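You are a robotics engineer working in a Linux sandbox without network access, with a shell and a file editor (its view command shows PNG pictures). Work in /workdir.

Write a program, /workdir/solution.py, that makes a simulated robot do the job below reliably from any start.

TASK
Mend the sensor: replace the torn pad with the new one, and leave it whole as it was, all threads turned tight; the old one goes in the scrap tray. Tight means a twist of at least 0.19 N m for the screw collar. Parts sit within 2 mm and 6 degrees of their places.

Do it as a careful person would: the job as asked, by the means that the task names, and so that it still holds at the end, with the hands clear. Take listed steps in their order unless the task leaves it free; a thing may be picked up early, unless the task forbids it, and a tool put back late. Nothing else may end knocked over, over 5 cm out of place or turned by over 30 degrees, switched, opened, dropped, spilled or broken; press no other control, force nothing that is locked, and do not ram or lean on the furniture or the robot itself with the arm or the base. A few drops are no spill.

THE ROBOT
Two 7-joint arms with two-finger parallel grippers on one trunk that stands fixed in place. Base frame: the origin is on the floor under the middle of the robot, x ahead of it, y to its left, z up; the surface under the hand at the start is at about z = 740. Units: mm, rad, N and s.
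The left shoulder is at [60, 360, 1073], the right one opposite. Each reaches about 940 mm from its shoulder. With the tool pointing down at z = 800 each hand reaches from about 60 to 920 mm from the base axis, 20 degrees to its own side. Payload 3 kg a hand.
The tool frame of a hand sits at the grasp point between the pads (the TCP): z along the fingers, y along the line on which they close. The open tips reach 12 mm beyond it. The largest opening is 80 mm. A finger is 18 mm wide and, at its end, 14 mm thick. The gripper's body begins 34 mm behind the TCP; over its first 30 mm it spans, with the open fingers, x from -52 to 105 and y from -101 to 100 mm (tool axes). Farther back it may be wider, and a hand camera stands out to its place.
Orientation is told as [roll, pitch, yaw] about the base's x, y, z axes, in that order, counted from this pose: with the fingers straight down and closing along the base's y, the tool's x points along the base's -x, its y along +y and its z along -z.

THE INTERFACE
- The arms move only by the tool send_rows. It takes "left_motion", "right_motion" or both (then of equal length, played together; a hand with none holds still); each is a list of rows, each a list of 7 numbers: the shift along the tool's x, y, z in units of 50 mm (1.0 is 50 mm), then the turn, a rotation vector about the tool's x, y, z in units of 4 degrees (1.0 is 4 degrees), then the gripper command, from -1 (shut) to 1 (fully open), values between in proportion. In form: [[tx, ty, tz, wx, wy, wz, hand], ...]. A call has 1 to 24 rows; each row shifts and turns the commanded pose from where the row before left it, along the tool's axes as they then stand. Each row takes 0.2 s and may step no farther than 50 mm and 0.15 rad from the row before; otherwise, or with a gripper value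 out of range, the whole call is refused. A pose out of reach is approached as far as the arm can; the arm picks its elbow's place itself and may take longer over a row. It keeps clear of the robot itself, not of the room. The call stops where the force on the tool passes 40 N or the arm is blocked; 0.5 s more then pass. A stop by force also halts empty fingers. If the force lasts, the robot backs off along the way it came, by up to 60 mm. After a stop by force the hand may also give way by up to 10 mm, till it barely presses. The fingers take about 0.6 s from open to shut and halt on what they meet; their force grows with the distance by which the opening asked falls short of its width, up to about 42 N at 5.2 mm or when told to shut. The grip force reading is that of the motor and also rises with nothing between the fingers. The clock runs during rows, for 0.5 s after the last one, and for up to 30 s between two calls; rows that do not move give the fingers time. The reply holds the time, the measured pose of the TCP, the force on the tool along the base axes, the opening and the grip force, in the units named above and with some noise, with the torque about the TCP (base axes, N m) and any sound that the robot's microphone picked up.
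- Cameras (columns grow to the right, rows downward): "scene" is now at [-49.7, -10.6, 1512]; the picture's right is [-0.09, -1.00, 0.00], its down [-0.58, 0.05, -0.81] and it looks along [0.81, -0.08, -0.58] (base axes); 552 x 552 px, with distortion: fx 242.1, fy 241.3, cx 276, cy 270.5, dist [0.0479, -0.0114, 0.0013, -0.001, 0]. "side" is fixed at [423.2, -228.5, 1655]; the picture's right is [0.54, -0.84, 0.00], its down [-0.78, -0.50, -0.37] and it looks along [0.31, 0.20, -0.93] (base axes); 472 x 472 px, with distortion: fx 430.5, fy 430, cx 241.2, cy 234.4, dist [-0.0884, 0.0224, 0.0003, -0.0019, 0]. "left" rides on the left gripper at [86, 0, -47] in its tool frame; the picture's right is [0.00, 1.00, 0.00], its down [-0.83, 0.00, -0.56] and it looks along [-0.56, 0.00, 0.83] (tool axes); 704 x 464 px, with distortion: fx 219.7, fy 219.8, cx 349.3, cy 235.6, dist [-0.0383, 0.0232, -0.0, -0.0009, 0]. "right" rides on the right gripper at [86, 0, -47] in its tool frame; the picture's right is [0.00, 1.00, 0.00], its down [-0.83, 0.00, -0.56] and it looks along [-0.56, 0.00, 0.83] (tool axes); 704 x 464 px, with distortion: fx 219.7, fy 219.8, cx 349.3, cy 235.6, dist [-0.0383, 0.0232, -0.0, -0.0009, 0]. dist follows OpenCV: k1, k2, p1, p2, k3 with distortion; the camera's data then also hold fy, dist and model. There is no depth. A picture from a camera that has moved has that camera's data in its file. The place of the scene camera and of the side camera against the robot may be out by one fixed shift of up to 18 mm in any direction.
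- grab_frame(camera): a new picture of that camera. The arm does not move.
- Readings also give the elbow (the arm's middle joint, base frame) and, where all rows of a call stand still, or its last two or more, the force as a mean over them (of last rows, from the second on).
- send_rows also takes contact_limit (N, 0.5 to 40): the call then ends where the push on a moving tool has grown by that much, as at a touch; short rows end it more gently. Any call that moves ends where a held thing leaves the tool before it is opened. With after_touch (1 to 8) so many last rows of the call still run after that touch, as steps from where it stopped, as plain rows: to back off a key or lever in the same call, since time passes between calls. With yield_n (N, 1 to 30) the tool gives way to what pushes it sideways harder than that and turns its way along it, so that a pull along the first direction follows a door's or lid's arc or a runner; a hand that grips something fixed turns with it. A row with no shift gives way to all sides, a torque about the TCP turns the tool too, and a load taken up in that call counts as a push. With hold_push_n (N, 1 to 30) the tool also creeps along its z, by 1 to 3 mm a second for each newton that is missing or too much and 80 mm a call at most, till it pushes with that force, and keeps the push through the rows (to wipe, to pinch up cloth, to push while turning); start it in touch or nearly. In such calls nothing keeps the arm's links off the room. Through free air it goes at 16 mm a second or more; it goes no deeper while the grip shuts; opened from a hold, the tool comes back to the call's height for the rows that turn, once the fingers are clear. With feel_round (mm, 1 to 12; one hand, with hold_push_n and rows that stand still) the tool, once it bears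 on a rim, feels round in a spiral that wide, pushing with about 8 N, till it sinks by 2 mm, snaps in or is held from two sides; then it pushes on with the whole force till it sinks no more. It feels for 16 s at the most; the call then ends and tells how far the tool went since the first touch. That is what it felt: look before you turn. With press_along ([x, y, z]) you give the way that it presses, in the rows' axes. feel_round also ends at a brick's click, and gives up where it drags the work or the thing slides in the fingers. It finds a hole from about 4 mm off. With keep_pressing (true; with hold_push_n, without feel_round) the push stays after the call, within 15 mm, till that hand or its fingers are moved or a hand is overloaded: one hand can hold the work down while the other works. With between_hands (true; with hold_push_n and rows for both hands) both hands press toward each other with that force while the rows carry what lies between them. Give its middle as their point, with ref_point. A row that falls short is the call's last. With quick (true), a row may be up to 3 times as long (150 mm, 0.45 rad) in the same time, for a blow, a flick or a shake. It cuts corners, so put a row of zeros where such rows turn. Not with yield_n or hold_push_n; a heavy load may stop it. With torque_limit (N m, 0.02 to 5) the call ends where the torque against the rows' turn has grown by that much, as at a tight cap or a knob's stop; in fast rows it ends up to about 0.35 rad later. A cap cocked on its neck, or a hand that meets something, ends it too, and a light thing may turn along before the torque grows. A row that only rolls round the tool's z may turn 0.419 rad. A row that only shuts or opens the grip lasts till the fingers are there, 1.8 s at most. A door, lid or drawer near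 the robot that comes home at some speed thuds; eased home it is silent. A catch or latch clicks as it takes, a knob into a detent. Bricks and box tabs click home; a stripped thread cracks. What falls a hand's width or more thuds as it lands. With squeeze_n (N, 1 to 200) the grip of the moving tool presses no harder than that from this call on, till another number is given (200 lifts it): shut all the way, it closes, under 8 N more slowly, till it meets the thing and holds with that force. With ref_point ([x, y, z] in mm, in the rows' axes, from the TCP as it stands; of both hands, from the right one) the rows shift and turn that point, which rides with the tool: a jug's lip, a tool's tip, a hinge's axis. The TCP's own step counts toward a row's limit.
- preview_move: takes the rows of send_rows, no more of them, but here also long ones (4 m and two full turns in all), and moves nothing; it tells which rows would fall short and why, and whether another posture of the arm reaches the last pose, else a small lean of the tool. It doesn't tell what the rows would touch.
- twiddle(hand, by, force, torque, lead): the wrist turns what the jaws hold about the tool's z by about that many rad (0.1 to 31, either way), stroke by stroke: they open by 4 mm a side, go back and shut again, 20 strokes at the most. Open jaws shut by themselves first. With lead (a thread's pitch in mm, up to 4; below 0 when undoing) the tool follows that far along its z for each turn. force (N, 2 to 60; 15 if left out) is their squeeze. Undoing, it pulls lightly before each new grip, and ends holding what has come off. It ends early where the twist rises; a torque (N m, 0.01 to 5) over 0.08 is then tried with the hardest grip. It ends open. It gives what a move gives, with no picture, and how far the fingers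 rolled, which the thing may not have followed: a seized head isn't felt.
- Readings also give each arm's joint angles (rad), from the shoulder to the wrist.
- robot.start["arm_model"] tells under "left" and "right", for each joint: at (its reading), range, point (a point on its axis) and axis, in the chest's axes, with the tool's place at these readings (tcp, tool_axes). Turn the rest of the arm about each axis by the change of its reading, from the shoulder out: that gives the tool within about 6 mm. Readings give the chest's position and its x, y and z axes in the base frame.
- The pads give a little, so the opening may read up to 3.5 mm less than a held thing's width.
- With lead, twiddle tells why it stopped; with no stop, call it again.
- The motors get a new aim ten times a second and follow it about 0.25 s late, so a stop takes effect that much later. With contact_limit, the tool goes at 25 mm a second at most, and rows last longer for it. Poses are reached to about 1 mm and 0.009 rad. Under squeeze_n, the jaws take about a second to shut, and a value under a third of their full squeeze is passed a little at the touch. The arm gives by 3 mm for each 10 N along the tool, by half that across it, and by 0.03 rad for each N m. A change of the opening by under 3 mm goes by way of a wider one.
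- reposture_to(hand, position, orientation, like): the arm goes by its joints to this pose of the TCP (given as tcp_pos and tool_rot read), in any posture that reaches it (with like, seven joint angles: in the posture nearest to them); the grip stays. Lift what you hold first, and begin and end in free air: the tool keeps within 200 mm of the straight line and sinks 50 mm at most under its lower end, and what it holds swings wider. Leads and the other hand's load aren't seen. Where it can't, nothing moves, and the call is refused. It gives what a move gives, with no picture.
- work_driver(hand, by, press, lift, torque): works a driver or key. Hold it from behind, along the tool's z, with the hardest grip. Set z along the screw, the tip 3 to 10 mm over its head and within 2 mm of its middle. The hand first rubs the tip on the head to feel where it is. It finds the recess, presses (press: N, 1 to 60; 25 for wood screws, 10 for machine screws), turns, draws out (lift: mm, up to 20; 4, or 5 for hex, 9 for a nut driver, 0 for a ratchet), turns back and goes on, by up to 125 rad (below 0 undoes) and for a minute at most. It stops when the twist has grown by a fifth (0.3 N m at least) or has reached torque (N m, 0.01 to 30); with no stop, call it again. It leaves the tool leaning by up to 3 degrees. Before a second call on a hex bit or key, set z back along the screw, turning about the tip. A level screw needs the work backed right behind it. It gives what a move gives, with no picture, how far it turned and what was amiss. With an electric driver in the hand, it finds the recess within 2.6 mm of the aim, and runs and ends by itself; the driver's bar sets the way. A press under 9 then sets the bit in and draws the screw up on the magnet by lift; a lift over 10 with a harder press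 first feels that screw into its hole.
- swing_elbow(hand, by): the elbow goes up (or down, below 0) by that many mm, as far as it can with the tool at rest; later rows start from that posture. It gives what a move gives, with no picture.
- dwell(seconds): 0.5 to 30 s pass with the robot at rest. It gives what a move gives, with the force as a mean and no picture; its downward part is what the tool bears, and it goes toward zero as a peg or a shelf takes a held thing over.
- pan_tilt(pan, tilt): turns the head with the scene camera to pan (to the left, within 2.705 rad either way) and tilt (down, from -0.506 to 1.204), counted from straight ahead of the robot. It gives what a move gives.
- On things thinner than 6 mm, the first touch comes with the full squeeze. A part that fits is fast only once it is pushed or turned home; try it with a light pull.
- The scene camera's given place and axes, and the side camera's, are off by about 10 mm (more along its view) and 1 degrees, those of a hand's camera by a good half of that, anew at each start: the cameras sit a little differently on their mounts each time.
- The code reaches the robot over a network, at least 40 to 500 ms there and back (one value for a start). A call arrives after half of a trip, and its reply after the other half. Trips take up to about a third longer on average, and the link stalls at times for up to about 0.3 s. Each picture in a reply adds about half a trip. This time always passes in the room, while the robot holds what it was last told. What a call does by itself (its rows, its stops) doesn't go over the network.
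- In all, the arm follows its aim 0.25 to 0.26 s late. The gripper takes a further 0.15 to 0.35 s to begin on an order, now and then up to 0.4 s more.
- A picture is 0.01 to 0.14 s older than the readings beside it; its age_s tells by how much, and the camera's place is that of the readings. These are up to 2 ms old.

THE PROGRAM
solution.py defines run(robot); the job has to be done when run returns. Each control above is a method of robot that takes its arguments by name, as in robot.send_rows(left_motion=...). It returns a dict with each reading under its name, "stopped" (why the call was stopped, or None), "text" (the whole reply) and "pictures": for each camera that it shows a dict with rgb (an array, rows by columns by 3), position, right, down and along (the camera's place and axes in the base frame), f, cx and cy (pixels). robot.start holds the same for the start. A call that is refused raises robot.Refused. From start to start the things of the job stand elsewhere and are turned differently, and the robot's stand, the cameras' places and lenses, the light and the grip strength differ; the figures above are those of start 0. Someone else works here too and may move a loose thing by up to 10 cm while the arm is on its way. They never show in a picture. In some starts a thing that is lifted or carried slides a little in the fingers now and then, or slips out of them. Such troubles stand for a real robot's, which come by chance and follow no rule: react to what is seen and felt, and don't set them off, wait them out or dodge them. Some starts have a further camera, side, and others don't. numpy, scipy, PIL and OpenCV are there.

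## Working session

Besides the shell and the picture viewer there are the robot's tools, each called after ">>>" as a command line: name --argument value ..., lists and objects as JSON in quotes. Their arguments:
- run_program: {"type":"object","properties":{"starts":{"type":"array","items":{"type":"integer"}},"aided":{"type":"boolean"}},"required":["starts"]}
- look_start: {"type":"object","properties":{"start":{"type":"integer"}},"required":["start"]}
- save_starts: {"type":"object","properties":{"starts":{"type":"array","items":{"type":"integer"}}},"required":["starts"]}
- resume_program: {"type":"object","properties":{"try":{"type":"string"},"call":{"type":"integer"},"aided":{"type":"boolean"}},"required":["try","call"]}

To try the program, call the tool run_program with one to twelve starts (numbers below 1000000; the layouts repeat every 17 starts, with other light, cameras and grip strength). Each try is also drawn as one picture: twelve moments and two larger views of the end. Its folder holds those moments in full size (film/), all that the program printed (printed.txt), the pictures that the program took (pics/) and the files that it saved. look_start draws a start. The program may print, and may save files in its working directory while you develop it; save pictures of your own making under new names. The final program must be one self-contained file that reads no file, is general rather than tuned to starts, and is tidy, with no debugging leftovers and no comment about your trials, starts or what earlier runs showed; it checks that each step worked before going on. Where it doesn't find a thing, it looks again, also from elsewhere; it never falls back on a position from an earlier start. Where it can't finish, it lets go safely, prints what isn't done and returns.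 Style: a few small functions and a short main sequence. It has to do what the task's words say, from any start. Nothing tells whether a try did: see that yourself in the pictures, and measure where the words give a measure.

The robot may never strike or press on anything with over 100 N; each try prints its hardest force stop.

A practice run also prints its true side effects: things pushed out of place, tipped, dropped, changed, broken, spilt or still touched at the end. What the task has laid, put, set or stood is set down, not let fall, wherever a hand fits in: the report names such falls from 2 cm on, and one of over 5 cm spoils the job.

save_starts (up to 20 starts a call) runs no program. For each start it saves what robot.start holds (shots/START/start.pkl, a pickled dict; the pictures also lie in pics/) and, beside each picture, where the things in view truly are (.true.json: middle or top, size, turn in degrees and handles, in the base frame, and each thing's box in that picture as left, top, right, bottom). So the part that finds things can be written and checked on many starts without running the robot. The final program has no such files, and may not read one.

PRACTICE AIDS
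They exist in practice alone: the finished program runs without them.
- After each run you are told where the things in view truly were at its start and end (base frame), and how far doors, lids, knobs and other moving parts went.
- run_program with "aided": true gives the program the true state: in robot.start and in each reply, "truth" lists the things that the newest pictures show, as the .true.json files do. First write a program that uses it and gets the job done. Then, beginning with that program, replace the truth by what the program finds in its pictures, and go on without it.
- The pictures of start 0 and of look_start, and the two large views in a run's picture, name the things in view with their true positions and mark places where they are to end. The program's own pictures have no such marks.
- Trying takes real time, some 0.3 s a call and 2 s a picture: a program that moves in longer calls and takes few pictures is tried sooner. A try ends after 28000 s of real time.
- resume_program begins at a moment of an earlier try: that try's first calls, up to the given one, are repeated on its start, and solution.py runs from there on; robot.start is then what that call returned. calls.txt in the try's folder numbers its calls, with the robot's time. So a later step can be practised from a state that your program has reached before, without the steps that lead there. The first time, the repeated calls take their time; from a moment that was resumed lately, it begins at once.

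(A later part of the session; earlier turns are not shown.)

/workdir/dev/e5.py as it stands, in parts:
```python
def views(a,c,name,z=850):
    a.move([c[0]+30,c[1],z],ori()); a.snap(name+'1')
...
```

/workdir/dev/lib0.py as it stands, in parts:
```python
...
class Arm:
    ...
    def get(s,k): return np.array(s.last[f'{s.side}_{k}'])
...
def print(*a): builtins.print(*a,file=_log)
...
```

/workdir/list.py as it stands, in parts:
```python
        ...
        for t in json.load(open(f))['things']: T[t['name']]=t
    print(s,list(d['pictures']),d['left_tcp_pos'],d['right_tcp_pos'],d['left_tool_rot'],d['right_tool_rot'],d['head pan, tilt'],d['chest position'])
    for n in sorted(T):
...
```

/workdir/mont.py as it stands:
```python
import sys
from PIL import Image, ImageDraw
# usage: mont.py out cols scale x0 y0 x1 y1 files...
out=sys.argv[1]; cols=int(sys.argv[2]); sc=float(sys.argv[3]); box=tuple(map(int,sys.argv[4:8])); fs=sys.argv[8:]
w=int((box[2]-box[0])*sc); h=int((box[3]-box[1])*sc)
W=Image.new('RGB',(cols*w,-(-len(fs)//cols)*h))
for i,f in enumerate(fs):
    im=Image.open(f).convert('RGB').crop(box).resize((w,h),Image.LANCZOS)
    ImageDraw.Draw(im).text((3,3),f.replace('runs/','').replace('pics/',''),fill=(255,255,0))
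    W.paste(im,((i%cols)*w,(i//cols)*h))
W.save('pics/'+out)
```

>>> run_program --starts '[1,2,3,4,5,6,7,9,12,13,14,15]' --aided true

```text
start 1: the program ran to its end; ended at 20 s after 13 calls; force stops 0; side effects: none; picture: runs/011_start1/film.png
truly, at the start (base frame, mm): new pad middle [534.0, 44.0, 755.0], turned 128.0 degrees; clamp ring middle [670.0, 50.0, 810.0], turned -90.0 degrees; screw collar middle [670.0, 50.0, 802.0], turned -90.0 degrees; torn pad middle [670.0, 50.0, 807.0], turned -90.0 degrees; scrap top [586.0, 260.0, 744.0], turned -94.0 degrees; spares dish middle [656.0, -140.0, 747.0], turned -90.0 degrees; cradle bracket middle [430.0, -10.0, 760.0], turned 91.0 degrees; scrap tray middle [586.0, 260.0, 754.0], turned -94.0 degrees; touch sensor leaflet middle [928.0, 58.0, 873.0], turned -108.0 degrees
truly, at the end (base frame, mm): new pad middle [534.0, 44.0, 755.0], turned 128.0 degrees; clamp ring middle [670.0, 50.0, 810.0], turned -90.0 degrees; screw collar middle [670.0, 50.0, 802.0], turned -90.0 degrees; torn pad middle [670.0, 50.0, 807.0], turned -90.0 degrees; scrap top [586.0, 260.0, 744.0], turned -94.0 degrees; cradle bracket middle [430.0, -10.0, 760.0], turned 91.0 degrees; spares dish middle [656.0, -140.0, 747.0], turned -90.0 degrees; scrap tray middle [586.0, 260.0, 754.0], turned -94.0 degrees; touch sensor leaflet middle [928.0, 58.0, 873.0], turned -108.0 degrees

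start 2: the program ran to its end; ended at 19 s after 13 calls; force stops 0; side effects: none; picture: runs/011_start2/film.png
truly, at the start (base frame, mm): new pad middle [832.0, -226.0, 755.0], turned 126.0 degrees; clamp ring middle [770.0, -50.0, 810.0], turned -90.0 degrees; screw collar middle [770.0, -50.0, 802.0], turned -90.0 degrees; torn pad middle [770.0, -50.0, 807.0], turned -90.0 degrees; scrap top [762.0, 180.0, 744.0], turned -65.0 degrees; scrap tray middle [762.0, 180.0, 754.0], turned -65.0 degrees; cradle bracket middle [530.0, -110.0, 760.0], turned 91.0 degrees; spares dish middle [668.0, -251.0, 747.0], turned -75.0 degrees
truly, at the end (base frame, mm): new pad middle [832.0, -226.0, 755.0], turned 126.0 degrees; clamp ring middle [770.0, -50.0, 810.0], turned -90.0 degrees; screw collar middle [770.0, -50.0, 802.0], turned -90.0 degrees; torn pad middle [770.0, -50.0, 807.0], turned -90.0 degrees; scrap top [762.0, 180.0, 744.0], turned -65.0 degrees; spares dish middle [668.0, -251.0, 747.0], turned -75.0 degrees; touch sensor leaflet middle [1047.0, -141.0, 873.0], turned -89.0 degrees; cradle bracket middle [530.0, -110.0, 760.0], turned 91.0 degrees; scrap tray middle [762.0, 180.0, 754.0], turned -65.0 degrees

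start 3: the program ran to its end; ended at 22 s after 13 calls; force stops 0; side effects: none; picture: runs/011_start3/film.png
truly, at the start (base frame, mm): new pad middle [521.0, -44.0, 755.0], turned -67.0 degrees; clamp ring middle [670.0, -50.0, 810.0], turned -90.0 degrees; screw collar middle [670.0, -50.0, 802.0], turned -90.0 degrees; torn pad middle [670.0, -50.0, 807.0], turned -90.0 degrees; scrap top [671.0, 227.0, 744.0], turned -107.0 degrees; cradle bracket middle [430.0, -110.0, 760.0], turned 91.0 degrees; spares dish middle [688.0, -260.0, 747.0], turned -92.0 degrees; scrap tray middle [671.0, 227.0, 754.0], turned -107.0 degrees
truly, at the end (base frame, mm): new pad middle [521.0, -44.0, 755.0], turned -67.0 degrees; clamp ring middle [670.0, -50.0, 810.0], turned -90.0 degrees; screw collar middle [670.0, -50.0, 802.0], turned -90.0 degrees; torn pad middle [670.0, -50.0, 807.0], turned -90.0 degrees; scrap top [671.0, 227.0, 744.0], turned -107.0 degrees; cradle bracket middle [430.0, -110.0, 760.0], turned 91.0 degrees; spares dish middle [688.0, -260.0, 747.0], turned -92.0 degrees; scrap tray middle [671.0, 227.0, 754.0], turned -107.0 degrees; touch sensor leaflet middle [899.0, 2.0, 873.0], turned -87.0 degrees

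start 4: the program ran to its end; ended at 16 s after 13 calls; force stops 0; side effects: none; picture: runs/011_start4/film.png
truly, at the start (base frame, mm): new pad middle [558.0, 93.0, 755.0], turned -40.0 degrees; clamp ring middle [670.0, 50.0, 810.0], turned -90.0 degrees; screw collar middle [670.0, 50.0, 802.0], turned -90.0 degrees; torn pad middle [670.0, 50.0, 807.0], turned -90.0 degrees; scrap top [575.0, 292.0, 744.0], turned -124.0 degrees; scrap tray middle [575.0, 292.0, 754.0], turned -124.0 degrees; spares dish middle [704.0, -109.0, 747.0], turned -89.0 degrees; cradle bracket middle [430.0, -10.0, 760.0], turned 92.0 degrees
truly, at the end (base frame, mm): new pad middle [558.0, 93.0, 755.0], turned -40.0 degrees; clamp ring middle [670.0, 50.0, 810.0], turned -90.0 degrees; screw collar middle [670.0, 50.0, 802.0], turned -90.0 degrees; torn pad middle [670.0, 50.0, 807.0], turned -90.0 degrees; scrap top [575.0, 292.0, 744.0], turned -124.0 degrees; cradle bracket middle [430.0, -10.0, 760.0], turned 92.0 degrees; scrap tray middle [575.0, 292.0, 754.0], turned -124.0 degrees; spares dish middle [704.0, -109.0, 747.0], turned -89.0 degrees; touch sensor leaflet middle [860.0, 173.0, 873.0], turned -92.0 degrees

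start 5: the program ran to its end; ended at 23 s after 13 calls; force stops 0; side effects: none; picture: runs/011_start5/film.png
truly, at the start (base frame, mm): new pad middle [571.0, -419.0, 755.0], turned -170.0 degrees; clamp ring middle [720.0, -150.0, 810.0], turned -90.0 degrees; screw collar middle [720.0, -150.0, 802.0], turned -90.0 degrees; torn pad middle [720.0, -150.0, 807.0], turned -90.0 degrees; scrap top [622.0, -36.0, 744.0], turned -117.0 degrees; spares dish middle [669.0, -284.0, 747.0], turned -99.0 degrees; cradle bracket middle [480.0, -210.0, 760.0], turned 91.0 degrees; scrap tray middle [622.0, -36.0, 754.0], turned -117.0 degrees
truly, at the end (base frame, mm): new pad middle [571.0, -419.0, 755.0], turned -170.0 degrees; clamp ring middle [720.0, -150.0, 810.0], turned -90.0 degrees; screw collar middle [720.0, -150.0, 802.0], turned -90.0 degrees; torn pad middle [720.0, -150.0, 807.0], turned -90.0 degrees; scrap top [622.0, -36.0, 744.0], turned -117.0 degrees; spares dish middle [669.0, -284.0, 747.0], turned -99.0 degrees; cradle bracket middle [480.0, -210.0, 760.0], turned 91.0 degrees; scrap tray middle [622.0, -36.0, 754.0], turned -117.0 degrees

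start 6: the program ran to its end; ended at 17 s after 13 calls; force stops 0; side effects: none; picture: runs/011_start6/film.png
truly, at the start (base frame, mm): new pad middle [791.0, -60.0, 755.0], turned -16.0 degrees; clamp ring middle [720.0, 0.0, 810.0], turned -90.0 degrees; screw collar middle [720.0, 0.0, 802.0], turned -90.0 degrees; torn pad middle [720.0, 0.0, 807.0], turned -90.0 degrees; scrap top [655.0, 165.0, 744.0], turned -104.0 degrees; scrap tray middle [655.0, 165.0, 754.0], turned -104.0 degrees; spares dish middle [615.0, -193.0, 747.0], turned -70.0 degrees; cradle bracket middle [480.0, -60.0, 760.0], turned 91.0 degrees; touch sensor leaflet middle [975.0, 54.0, 873.0], turned -80.0 degrees
truly, at the end (base frame, mm): new pad middle [791.0, -60.0, 755.0], turned -16.0 degrees; clamp ring middle [720.0, 0.0, 810.0], turned -90.0 degrees; screw collar middle [720.0, 0.0, 802.0], turned -90.0 degrees; torn pad middle [720.0, 0.0, 807.0], turned -90.0 degrees; scrap top [655.0, 165.0, 744.0], turned -104.0 degrees; touch sensor leaflet middle [975.0, 54.0, 873.0], turned -80.0 degrees; spares dish middle [615.0, -193.0, 747.0], turned -70.0 degrees; scrap tray middle [655.0, 165.0, 754.0], turned -104.0 degrees; cradle bracket middle [480.0, -60.0, 760.0], turned 91.0 degrees

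start 7: the program ran to its end; ended at 21 s after 13 calls; force stops 0; side effects: none; picture: runs/011_start7/film.png
truly, at the start (base frame, mm): new pad middle [774.0, -51.0, 755.0], turned -140.0 degrees; clamp ring middle [670.0, 50.0, 810.0], turned -90.0 degrees; screw collar middle [670.0, 50.0, 802.0], turned -90.0 degrees; torn pad middle [670.0, 50.0, 807.0], turned -90.0 degrees; scrap top [649.0, 228.0, 744.0], turned -64.0 degrees; scrap tray middle [649.0, 228.0, 754.0], turned -64.0 degrees; spares dish middle [590.0, -100.0, 747.0], turned -105.0 degrees; cradle bracket middle [430.0, -10.0, 760.0], turned 91.0 degrees
truly, at the end (base frame, mm): new pad middle [774.0, -51.0, 755.0], turned -140.0 degrees; clamp ring middle [670.0, 50.0, 810.0], turned -90.0 degrees; screw collar middle [670.0, 50.0, 802.0], turned -90.0 degrees; torn pad middle [670.0, 50.0, 807.0], turned -90.0 degrees; scrap top [649.0, 228.0, 744.0], turned -64.0 degrees; touch sensor leaflet middle [973.0, -41.0, 873.0], turned -91.0 degrees; spares dish middle [590.0, -100.0, 747.0], turned -105.0 degrees; scrap tray middle [649.0, 228.0, 754.0], turned -64.0 degrees; cradle bracket middle [430.0, -10.0, 760.0], turned 91.0 degrees

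start 9: the program ran to its end; ended at 16 s after 13 calls; force stops 0; side effects: none; picture: runs/011_start9/film.png
truly, at the start (base frame, mm): new pad middle [548.0, -194.0, 755.0], turned -25.0 degrees; clamp ring middle [670.0, -100.0, 810.0], turned -90.0 degrees; screw collar middle [670.0, -100.0, 802.0], turned -90.0 degrees; torn pad middle [670.0, -100.0, 807.0], turned -90.0 degrees; scrap top [651.0, 51.0, 744.0], turned -94.0 degrees; scrap tray middle [651.0, 51.0, 754.0], turned -94.0 degrees; spares dish middle [654.0, -335.0, 747.0], turned -73.0 degrees; cradle bracket middle [430.0, -160.0, 760.0], turned 92.0 degrees; touch sensor leaflet middle [882.0, -43.0, 873.0], turned -91.0 degrees
truly, at the end (base frame, mm): new pad middle [548.0, -194.0, 755.0], turned -25.0 degrees; clamp ring middle [670.0, -100.0, 810.0], turned -90.0 degrees; screw collar middle [670.0, -100.0, 802.0], turned -90.0 degrees; torn pad middle [670.0, -100.0, 807.0], turned -90.0 degrees; scrap top [651.0, 51.0, 744.0], turned -94.0 degrees; cradle bracket middle [430.0, -160.0, 760.0], turned 92.0 degrees; spares dish middle [654.0, -335.0, 747.0], turned -73.0 degrees; scrap tray middle [651.0, 51.0, 754.0], turned -94.0 degrees; touch sensor leaflet middle [882.0, -43.0, 873.0], turned -91.0 degrees

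start 12: the program ran to its end; ended at 21 s after 13 calls; force stops 0; side effects: none; picture: runs/011_start12/film.png
truly, at the start (base frame, mm): new pad middle [745.0, -62.0, 755.0], turned 63.0 degrees; clamp ring middle [720.0, 50.0, 810.0], turned -90.0 degrees; screw collar middle [720.0, 50.0, 802.0], turned -90.0 degrees; torn pad middle [720.0, 50.0, 807.0], turned -90.0 degrees; scrap top [692.0, 321.0, 744.0], turned -91.0 degrees; cradle bracket middle [480.0, -10.0, 760.0], turned 92.0 degrees; spares dish middle [624.0, -89.0, 747.0], turned -53.0 degrees; scrap tray middle [692.0, 321.0, 754.0], turned -91.0 degrees
truly, at the end (base frame, mm): new pad middle [745.0, -62.0, 755.0], turned 63.0 degrees; clamp ring middle [720.0, 50.0, 810.0], turned -90.0 degrees; screw collar middle [720.0, 50.0, 802.0], turned -90.0 degrees; torn pad middle [720.0, 50.0, 807.0], turned -90.0 degrees; scrap top [692.0, 321.0, 744.0], turned -91.0 degrees; spares dish middle [624.0, -89.0, 747.0], turned -53.0 degrees; touch sensor leaflet middle [955.0, -3.0, 873.0], turned -92.0 degrees; cradle bracket middle [480.0, -10.0, 760.0], turned 92.0 degrees; scrap tray middle [692.0, 321.0, 754.0], turned -91.0 degrees

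start 13: the program ran to its end; ended at 16 s after 13 calls; force stops 0; side effects: none; picture: runs/011_start13/film.png
truly, at the start (base frame, mm): new pad middle [770.0, -166.0, 755.0], turned -106.0 degrees; clamp ring middle [670.0, 0.0, 810.0], turned -90.0 degrees; screw collar middle [670.0, 0.0, 802.0], turned -90.0 degrees; torn pad middle [670.0, 0.0, 807.0], turned -90.0 degrees; scrap top [805.0, 246.0, 744.0], turned -117.0 degrees; spares dish middle [553.0, -106.0, 747.0], turned -110.0 degrees; cradle bracket middle [430.0, -60.0, 760.0], turned 91.0 degrees; scrap tray middle [805.0, 246.0, 754.0], turned -117.0 degrees
truly, at the end (base frame, mm): new pad middle [770.0, -166.0, 755.0], turned -106.0 degrees; clamp ring middle [670.0, 0.0, 810.0], turned -90.0 degrees; screw collar middle [670.0, 0.0, 802.0], turned -90.0 degrees; torn pad middle [670.0, 0.0, 807.0], turned -90.0 degrees; scrap top [805.0, 246.0, 744.0], turned -117.0 degrees; touch sensor leaflet middle [938.0, -81.0, 873.0], turned -92.0 degrees; spares dish middle [553.0, -106.0, 747.0], turned -110.0 degrees; cradle bracket middle [430.0, -60.0, 760.0], turned 91.0 degrees; scrap tray middle [805.0, 246.0, 754.0], turned -117.0 degrees

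start 14: the program ran to its end; ended at 17 s after 13 calls; force stops 0; side effects: none; picture: runs/011_start14/film.png
truly, at the start (base frame, mm): new pad middle [673.0, -198.0, 755.0], turned -14.0 degrees; clamp ring middle [670.0, 50.0, 810.0], turned -90.0 degrees; screw collar middle [670.0, 50.0, 802.0], turned -90.0 degrees; torn pad middle [670.0, 50.0, 807.0], turned -90.0 degrees; scrap top [613.0, 233.0, 744.0], turned -116.0 degrees; scrap tray middle [613.0, 233.0, 754.0], turned -116.0 degrees; cradle bracket middle [430.0, -10.0, 760.0], turned 92.0 degrees; spares dish middle [552.0, -77.0, 747.0], turned -73.0 degrees
truly, at the end (base frame, mm): new pad middle [673.0, -198.0, 755.0], turned -14.0 degrees; clamp ring middle [670.0, 50.0, 810.0], turned -90.0 degrees; screw collar middle [670.0, 50.0, 802.0], turned -90.0 degrees; torn pad middle [670.0, 50.0, 807.0], turned -90.0 degrees; scrap top [613.0, 233.0, 744.0], turned -116.0 degrees; spares dish middle [552.0, -77.0, 747.0], turned -73.0 degrees; cradle bracket middle [430.0, -10.0, 760.0], turned 92.0 degrees; touch sensor leaflet middle [912.0, 70.0, 873.0], turned -87.0 degrees; scrap tray middle [613.0, 233.0, 754.0], turned -116.0 degrees

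start 15: the program ran to its end; ended at 18 s after 13 calls; force stops 0; side effects: none; picture: runs/011_start15/film.png
truly, at the start (base frame, mm): new pad middle [576.0, 19.0, 755.0], turned 106.0 degrees; clamp ring middle [670.0, 0.0, 810.0], turned -90.0 degrees; screw collar middle [670.0, 0.0, 802.0], turned -90.0 degrees; torn pad middle [670.0, 0.0, 807.0], turned -90.0 degrees; scrap top [686.0, 156.0, 744.0], turned -93.0 degrees; spares dish middle [734.0, -176.0, 747.0], turned -67.0 degrees; cradle bracket middle [430.0, -60.0, 760.0], turned 91.0 degrees; scrap tray middle [686.0, 156.0, 754.0], turned -93.0 degrees
truly, at the end (base frame, mm): new pad middle [576.0, 19.0, 755.0], turned 106.0 degrees; clamp ring middle [670.0, 0.0, 810.0], turned -90.0 degrees; screw collar middle [670.0, 0.0, 802.0], turned -90.0 degrees; torn pad middle [670.0, 0.0, 807.0], turned -90.0 degrees; scrap top [686.0, 156.0, 744.0], turned -93.0 degrees; cradle bracket middle [430.0, -60.0, 760.0], turned 91.0 degrees; scrap tray middle [686.0, 156.0, 754.0], turned -93.0 degrees; spares dish middle [734.0, -176.0, 747.0], turned -67.0 degrees; touch sensor leaflet middle [973.0, 63.0, 873.0], turned -88.0 degrees
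```

```bash
cd /workdir; ls runs; grep -h ">>" runs/01[1-9]*/log.txt runs/02*/log.txt | cut -c1-250
```

```text
002_start0
003_start0
004_start0
005_start0
006_start0
007_start0
008_start0
009_start0
010_start0
011_start1
011_start12
011_start13
011_start14
011_start15
011_start2
011_start3
011_start4
011_start5
011_start6
011_start7
011_start9grep: runs/02*/log.txt: No such file or directory
```

```bash
cd /workdir; python3 mont.py m1.png 4 0.72 0 0 704 464 $(for s in 1 2 3 4 5 6 7 9 12 13 14 15; do ls runs/011_start$s/pics/*_right.png | sed -n 2p; done)
cat > dev/v0.py <<'E'
import cv2
import numpy as np
from scipy import ndimage, optimize
from scipy.spatial.transform import Rotation

UP = np.array([0., 0., 1.])


def unit(v):
    return v / np.maximum(np.linalg.norm(v, axis=-1, keepdims=True), 1e-9)


def turned(rotvec):
    return Rotation.from_rotvec(rotvec).as_matrix()


class View:
    """A picture, freed of distortion, with its camera's place (mount: its shift and turn from the given place)."""

    def __init__(self, pic, mount=np.zeros(6)):
        self.f, self.c = np.array([pic['f'], pic.get('fy', pic['f'])]), np.array([pic['cx'], pic['cy']])
        matrix = np.array([[self.f[0], 0, self.c[0]], [0, self.f[1], self.c[1]], [0, 0, 1]])
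        rgb = np.asarray(pic['rgb'], np.float32)
        maps = cv2.initUndistortRectifyMap(matrix, np.array(pic.get('dist', np.zeros(5)), float), None, matrix,
                                           rgb.shape[1::-1], cv2.CV_32FC1)
        self.rgb = np.clip(cv2.remap(rgb, *maps, cv2.INTER_CUBIC, borderMode=cv2.BORDER_REPLICATE), 0, 255)
        axes = Rotation.from_matrix(np.array([pic['right'], pic['down'], pic['along']]).T).as_matrix()
        self.given = np.array(pic['position'], float), axes
        self.set_mount(mount)
        log = np.log(cv2.GaussianBlur(self.rgb, (0, 0), 0.8) + 12)
        grey = log.mean(2, keepdims=True)
        tones = np.dstack([grey, 2 * (log - grey)])
        self.slope = np.dstack([cv2.Scharr(tones, -1, 1, 0), cv2.Scharr(tones, -1, 0, 1)]) / 32

    def set_mount(self, mount):
        eye, axes = self.given
        self.eye, self.axes = eye + axes @ mount[:3], axes @ turned(mount[3:])

    def project(self, points):
        local = (points - self.eye) @ self.axes
        return local[..., :2] / np.maximum(local[..., 2:], 1) * self.f + self.c

    def on_plane(self, pixel, z):
        ray = np.append((np.asarray(pixel) - self.c) / self.f, 1) @ self.axes.T
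        return self.eye + ray * (z - self.eye[2]) / min(ray[2], -1e-3)

    def across(self, pixels, normals):
        """How steeply the tones change along the normals (pixels: rows x columns x 2)."""
        g = sample(self.slope, pixels)
        return np.linalg.norm(g[..., :4] * normals[..., :1] + g[..., 4:] * normals[..., 1:], axis=-1)


def sample(image, pixels):
    pixels = pixels.astype(np.float32)
    planes = [cv2.remap(np.ascontiguousarray(image[..., k:k + 4]), pixels, None, cv2.INTER_LINEAR)
              for k in range(0, image.shape[2], 4)]
    return np.dstack(planes)


class Shape:
    """A turned part: its profile (radius, height), counter-clockwise, and the rims that show as edges."""

    def __init__(self, profile, rims):
        self.profile, self.rims = np.array(profile, float), np.array(rims, float)
        self.radius, self.height = self.profile.max(0)
        self.solid = np.zeros((int(self.height * 4) + 3, int(self.radius * 4) + 3), np.uint8)
        cv2.fillPoly(self.solid, [np.round(self.profile * 4 + 1).astype(np.int32)], 1)
        self.solid = cv2.erode(self.solid, np.ones((3, 3), np.uint8))

    def outline(self, eye, spacing=2.0):
        """Points and tangents of the edges that are seen from eye, all in the part's own frame."""
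        points, tangents = [], []
        for r, z in self.rims:
            a = np.linspace(0, 2 * np.pi, int(2 * np.pi * r / spacing), endpoint=False)
            points.append(np.stack([r * np.cos(a), r * np.sin(a), np.full_like(a, z)], 1))
            tangents.append(np.stack([-np.sin(a), np.cos(a), 0 * a], 1))
        far, bearing = np.hypot(*eye[:2]), np.arctan2(eye[1], eye[0])
        for (r0, z0), (r1, z1) in zip(self.profile, self.profile[1:]):
            if z1 - z0 < 5 or r0 != r1 or far <= r0:
                continue
            z = np.arange(z0 + 1, z1 - 0.5, spacing)
            for a in bearing + np.arccos(r0 / far) * np.array([-1, 1]):
                points.append(np.stack([np.full_like(z, r0 * np.cos(a)), np.full_like(z, r0 * np.sin(a)), z], 1))
                tangents.append(np.tile(UP, (len(z), 1)))
        points, tangents = np.vstack(points), np.vstack(tangents)
        rays = points[:, None] + unit(eye - points)[:, None] * np.arange(1, 70, 1.5)[:, None]
        rows = np.clip(np.round(rays[..., 2] * 4 + 1), 0, len(self.solid) - 1).astype(int)
        cols = np.clip(np.round(np.hypot(rays[..., 0], rays[..., 1]) * 4 + 1), 3, self.solid.shape[1] - 1).astype(int)
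        seen = ~self.solid[rows, cols].any(1)
        return points[seen], tangents[seen]


def upright_to(axis):
    """The least turn that takes the vertical to axis."""
    cross = np.cross(UP, axis)
    sine = np.linalg.norm(cross)
    return turned((cross / sine if sine > 1e-6 else np.array([1., 0, 0])) * np.arctan2(sine, axis[2]))


def edges(view, shape, foot, axis, spacing=2.0):
    """A part's seen edges: the points in its own frame, their pixels and their normals in the picture."""
    frame = upright_to(axis)
    points, tangents = shape.outline((view.eye - foot) @ frame, spacing)
    pixels = view.project(points @ frame.T + foot)
    along = unit(view.project((points + 0.1 * tangents) @ frame.T + foot) - pixels)
    return points, pixels, along[:, ::-1] * [1, -1]


def snap_to_edges(view, pixels, normals, reach):
    """The picture's edge next to each pixel, with a weight for how sure it is."""
    steps = np.arange(-reach - 0.5, reach + 0.6, 0.25)
    steep = view.across(pixels[:, None] + normals[:, None] * steps[:, None], normals[:, None])
    steep = ndimage.gaussian_filter1d(steep, 1.5, axis=1, mode='nearest')
    peak = (steep[:, 1:-1] >= steep[:, :-2]) & (steep[:, 1:-1] > steep[:, 2:])
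    worth = peak * steep[:, 1:-1] / (steep[:, 1:-1] + 0.03) * np.exp(-0.5 * (steps[1:-1] / reach) ** 2)
    best = worth.argmax(1)
    return pixels + normals * steps[best + 1, None], worth.max(1)


def agreement(view, pixels, normals):
    """From 0 (by chance) to 1: how well the picture's edges run along the given ones."""
    near = pixels[:, None] + normals[:, None] * np.array([-1, 0, 1.])[:, None]
    across, along = (view.across(near, n[:, None]) ** 2 for n in (normals, normals[:, ::-1] * [1, -1]))
    return float(((across - along).sum(1) / ((across + along).sum(1) + 3 * 0.012 ** 2)).mean())


def adjust(views, shape, pose_of, start, spread, reaches=(4, 2.5, 1.5, 1.5)):
    """Fits parameters, each known to within its spread, till the part's edges lie on those in the views.

    pose_of(parameters) gives the part's foot and axis. Returns the parameters and the agreement."""
    start, spread = np.array(start, float), np.array(spread, float)
    x = np.zeros(len(start))
    for reach in reaches:
        pose = pose_of(start + x * spread)
        matches = []
        for view in views:
            points, pixels, normals = edges(view, shape, *pose)
            matches.append((view, points, normals, *snap_to_edges(view, pixels, normals, reach)))

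        def misses(x):
            foot, axis = pose_of(start + x * spread)
            frame = upright_to(axis)
            return np.concatenate([((view.project(points @ frame.T + foot) - found) * normals).sum(1)
                                   for view, points, normals, found, _ in matches])

        sure = np.concatenate([m[4] for m in matches])
        for _ in range(4):
            miss = misses(x)
            slopes = np.stack([(misses(x + 1e-3 * e) - miss) / 1e-3 for e in np.eye(len(x))], 1)
            weighted = slopes.T * (sure / (1 + (2.5 * miss / reach) ** 2) ** 2)
            x = x - np.linalg.solve(weighted @ slopes + np.eye(len(x)), weighted @ miss + x)
    pose = pose_of(start + x * spread)
    return start + x * spread, np.mean([agreement(view, *edges(view, shape, *pose)[1:]) for view in views])
E
cat > dev/tools.py <<'E'
import pickle,glob,json,cv2,numpy as np
from PIL import Image
def load(run,name,cam='right'):
    r=pickle.load(open(f'/workdir/runs/{run}/{name}.pkl','rb'))
    return r['pictures'][cam],r
def tr(r): return {x['name']:x for x in r['truth']}
def overlay(view,pix,size=110,sc=4,text='',centre=None):
    c=pix.mean(0) if centre is None else centre
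    M=np.array([[sc,0,-(c[0]-size/2)*sc],[0,sc,-(c[1]-size/2)*sc]],float)
    im=cv2.warpAffine(view.rgb,M,(int(size*sc),int(size*sc)),flags=cv2.INTER_CUBIC)
    im=np.clip(im*170/np.percentile(im,90),0,255).astype(np.uint8)
    for p in pix:
        q=M[:,:2]@p+M[:,2]; cv2.circle(im,(int(round(q[0])),int(round(q[1]))),1,(0,255,0),-1)
    cv2.putText(im,text,(4,14),cv2.FONT_HERSHEY_SIMPLEX,0.45,(255,255,0),1)
    return im
def sheet(ims,cols,name):
    h=max(i.shape[0] for i in ims); w=max(i.shape[1] for i in ims)
    W=np.zeros((-(-len(ims)//cols)*h,cols*w,3),np.uint8)
    for k,i in enumerate(ims):
        if i.ndim==2: i=np.dstack([i]*3)
        W[k//cols*h:k//cols*h+i.shape[0],k%cols*w:k%cols*w+i.shape[1]]=i
    Image.fromarray(W).save('/workdir/pics/'+name)
E
cat > dev/t1.py <<'E'
import sys; sys.path.insert(0,'/workdir/dev')
from v0 import *; from tools import *
import time
# sensor, whole
S=Shape([(0,0),(29,0),(29,46),(29,77),(27,79),(18,79),(18,75),(14,75),(14,79),(11,82),(0,82)],[(29,6),(29,46),(27.5,78.7),(18,79)])
ims=[]
for run,names in [('002_start0',['a1','a2','a3','a4','a5','c1'])]+[(f'011_start{s}',['v0','c0','c1','c2','c3']) for s in [1,2,3,4,5,6,7,9,12,13,14,15]]:
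    V=[View(load(run,n)[0]) for n in names]; c=tr(load(run,names[0])[1])['screw collar']['centre']
    def pose(p):
        for v in V: v.set_mount(p[3:])
        return p[:3],UP
    t=time.time()
    p,sc=adjust(V,S,pose,[c[0],c[1],740,0,0,0,0,0,0],[10,10,10,5,5,5,.01,.01,.01],(12,8,6,4,2.5,1.5,1.5))
    print(run,np.round(p[:3]-[c[0],c[1],740],2),np.round(p[3:6],1),np.round(np.degrees(p[6:]),2),round(sc,2),round(time.time()-t,2))
    if run=='002_start0':
        for v in V: ims.append(overlay(v,edges(v,S,p[:3],UP)[1],160,4))
sheet(ims,3,'m2.png')
E
python3 dev/t1.py
```

```text
002_start0 [ 2.73 -0.68 -4.99] [ 0.2 -1.9 -4. ] [-0.12 -0.41 -0.45] 0.91 0.72
011_start1 [-0.31  0.4  -7.99] [-4.4 -4.2 -5.3] [-0.72  0.3  -0.36] 0.96 0.57
011_start2 [-0.26  0.43 -3.33] [ 1.4 -1.5 -1.8] [ 0.85 -1.48 -0.66] 0.65 0.47
011_start3 [0.24 2.11 3.87] [-1.9 -3.1 -0.7] [-2.63  0.66 -0.31] 0.73 0.45
011_start4 [-0.03 -0.56 -7.87] [-5.5 -4.4 -7. ] [-1.21 -0.23 -1.04] 0.95 0.47
011_start5 [-0.48  0.41 -0.23] [-1.5 -2.4 -1.8] [ 0.51 -0.27 -0.66] 0.85 0.6
011_start6 [ 0.53 -0.34 -6.99] [-1.4  0.2 -2.9] [0.58 0.02 0.39] 0.96 0.58
011_start7 [-0.63 -0.6  -4.87] [-1.2 -0.9 -2.3] [-0.72  0.07 -0.13] 0.95 0.58
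011_start9 [0.24 0.59 1.08] [-0.5  4.1  1.5] [-0.61 -0.03 -0.35] 0.95 0.54
011_start12 [ 0.51  0.19 -3.6 ] [-3.2 -1.3 -2.4] [-0.52 -0.4  -0.36] 0.96 0.56
011_start13 [-0.26 -0.49  0.83] [0.1 2.1 1.9] [-0.23 -0.23 -0.36] 0.95 0.55
011_start14 [0.35 0.25 4.03] [-3.   2.5  1.2] [ 0.1  -0.08  0.03] 0.96 0.55
011_start15 [ 0.   -1.27 -3.87] [-1.9 -1.5 -2.2] [-0.32  1.4   0.04] 0.47 0.57
```

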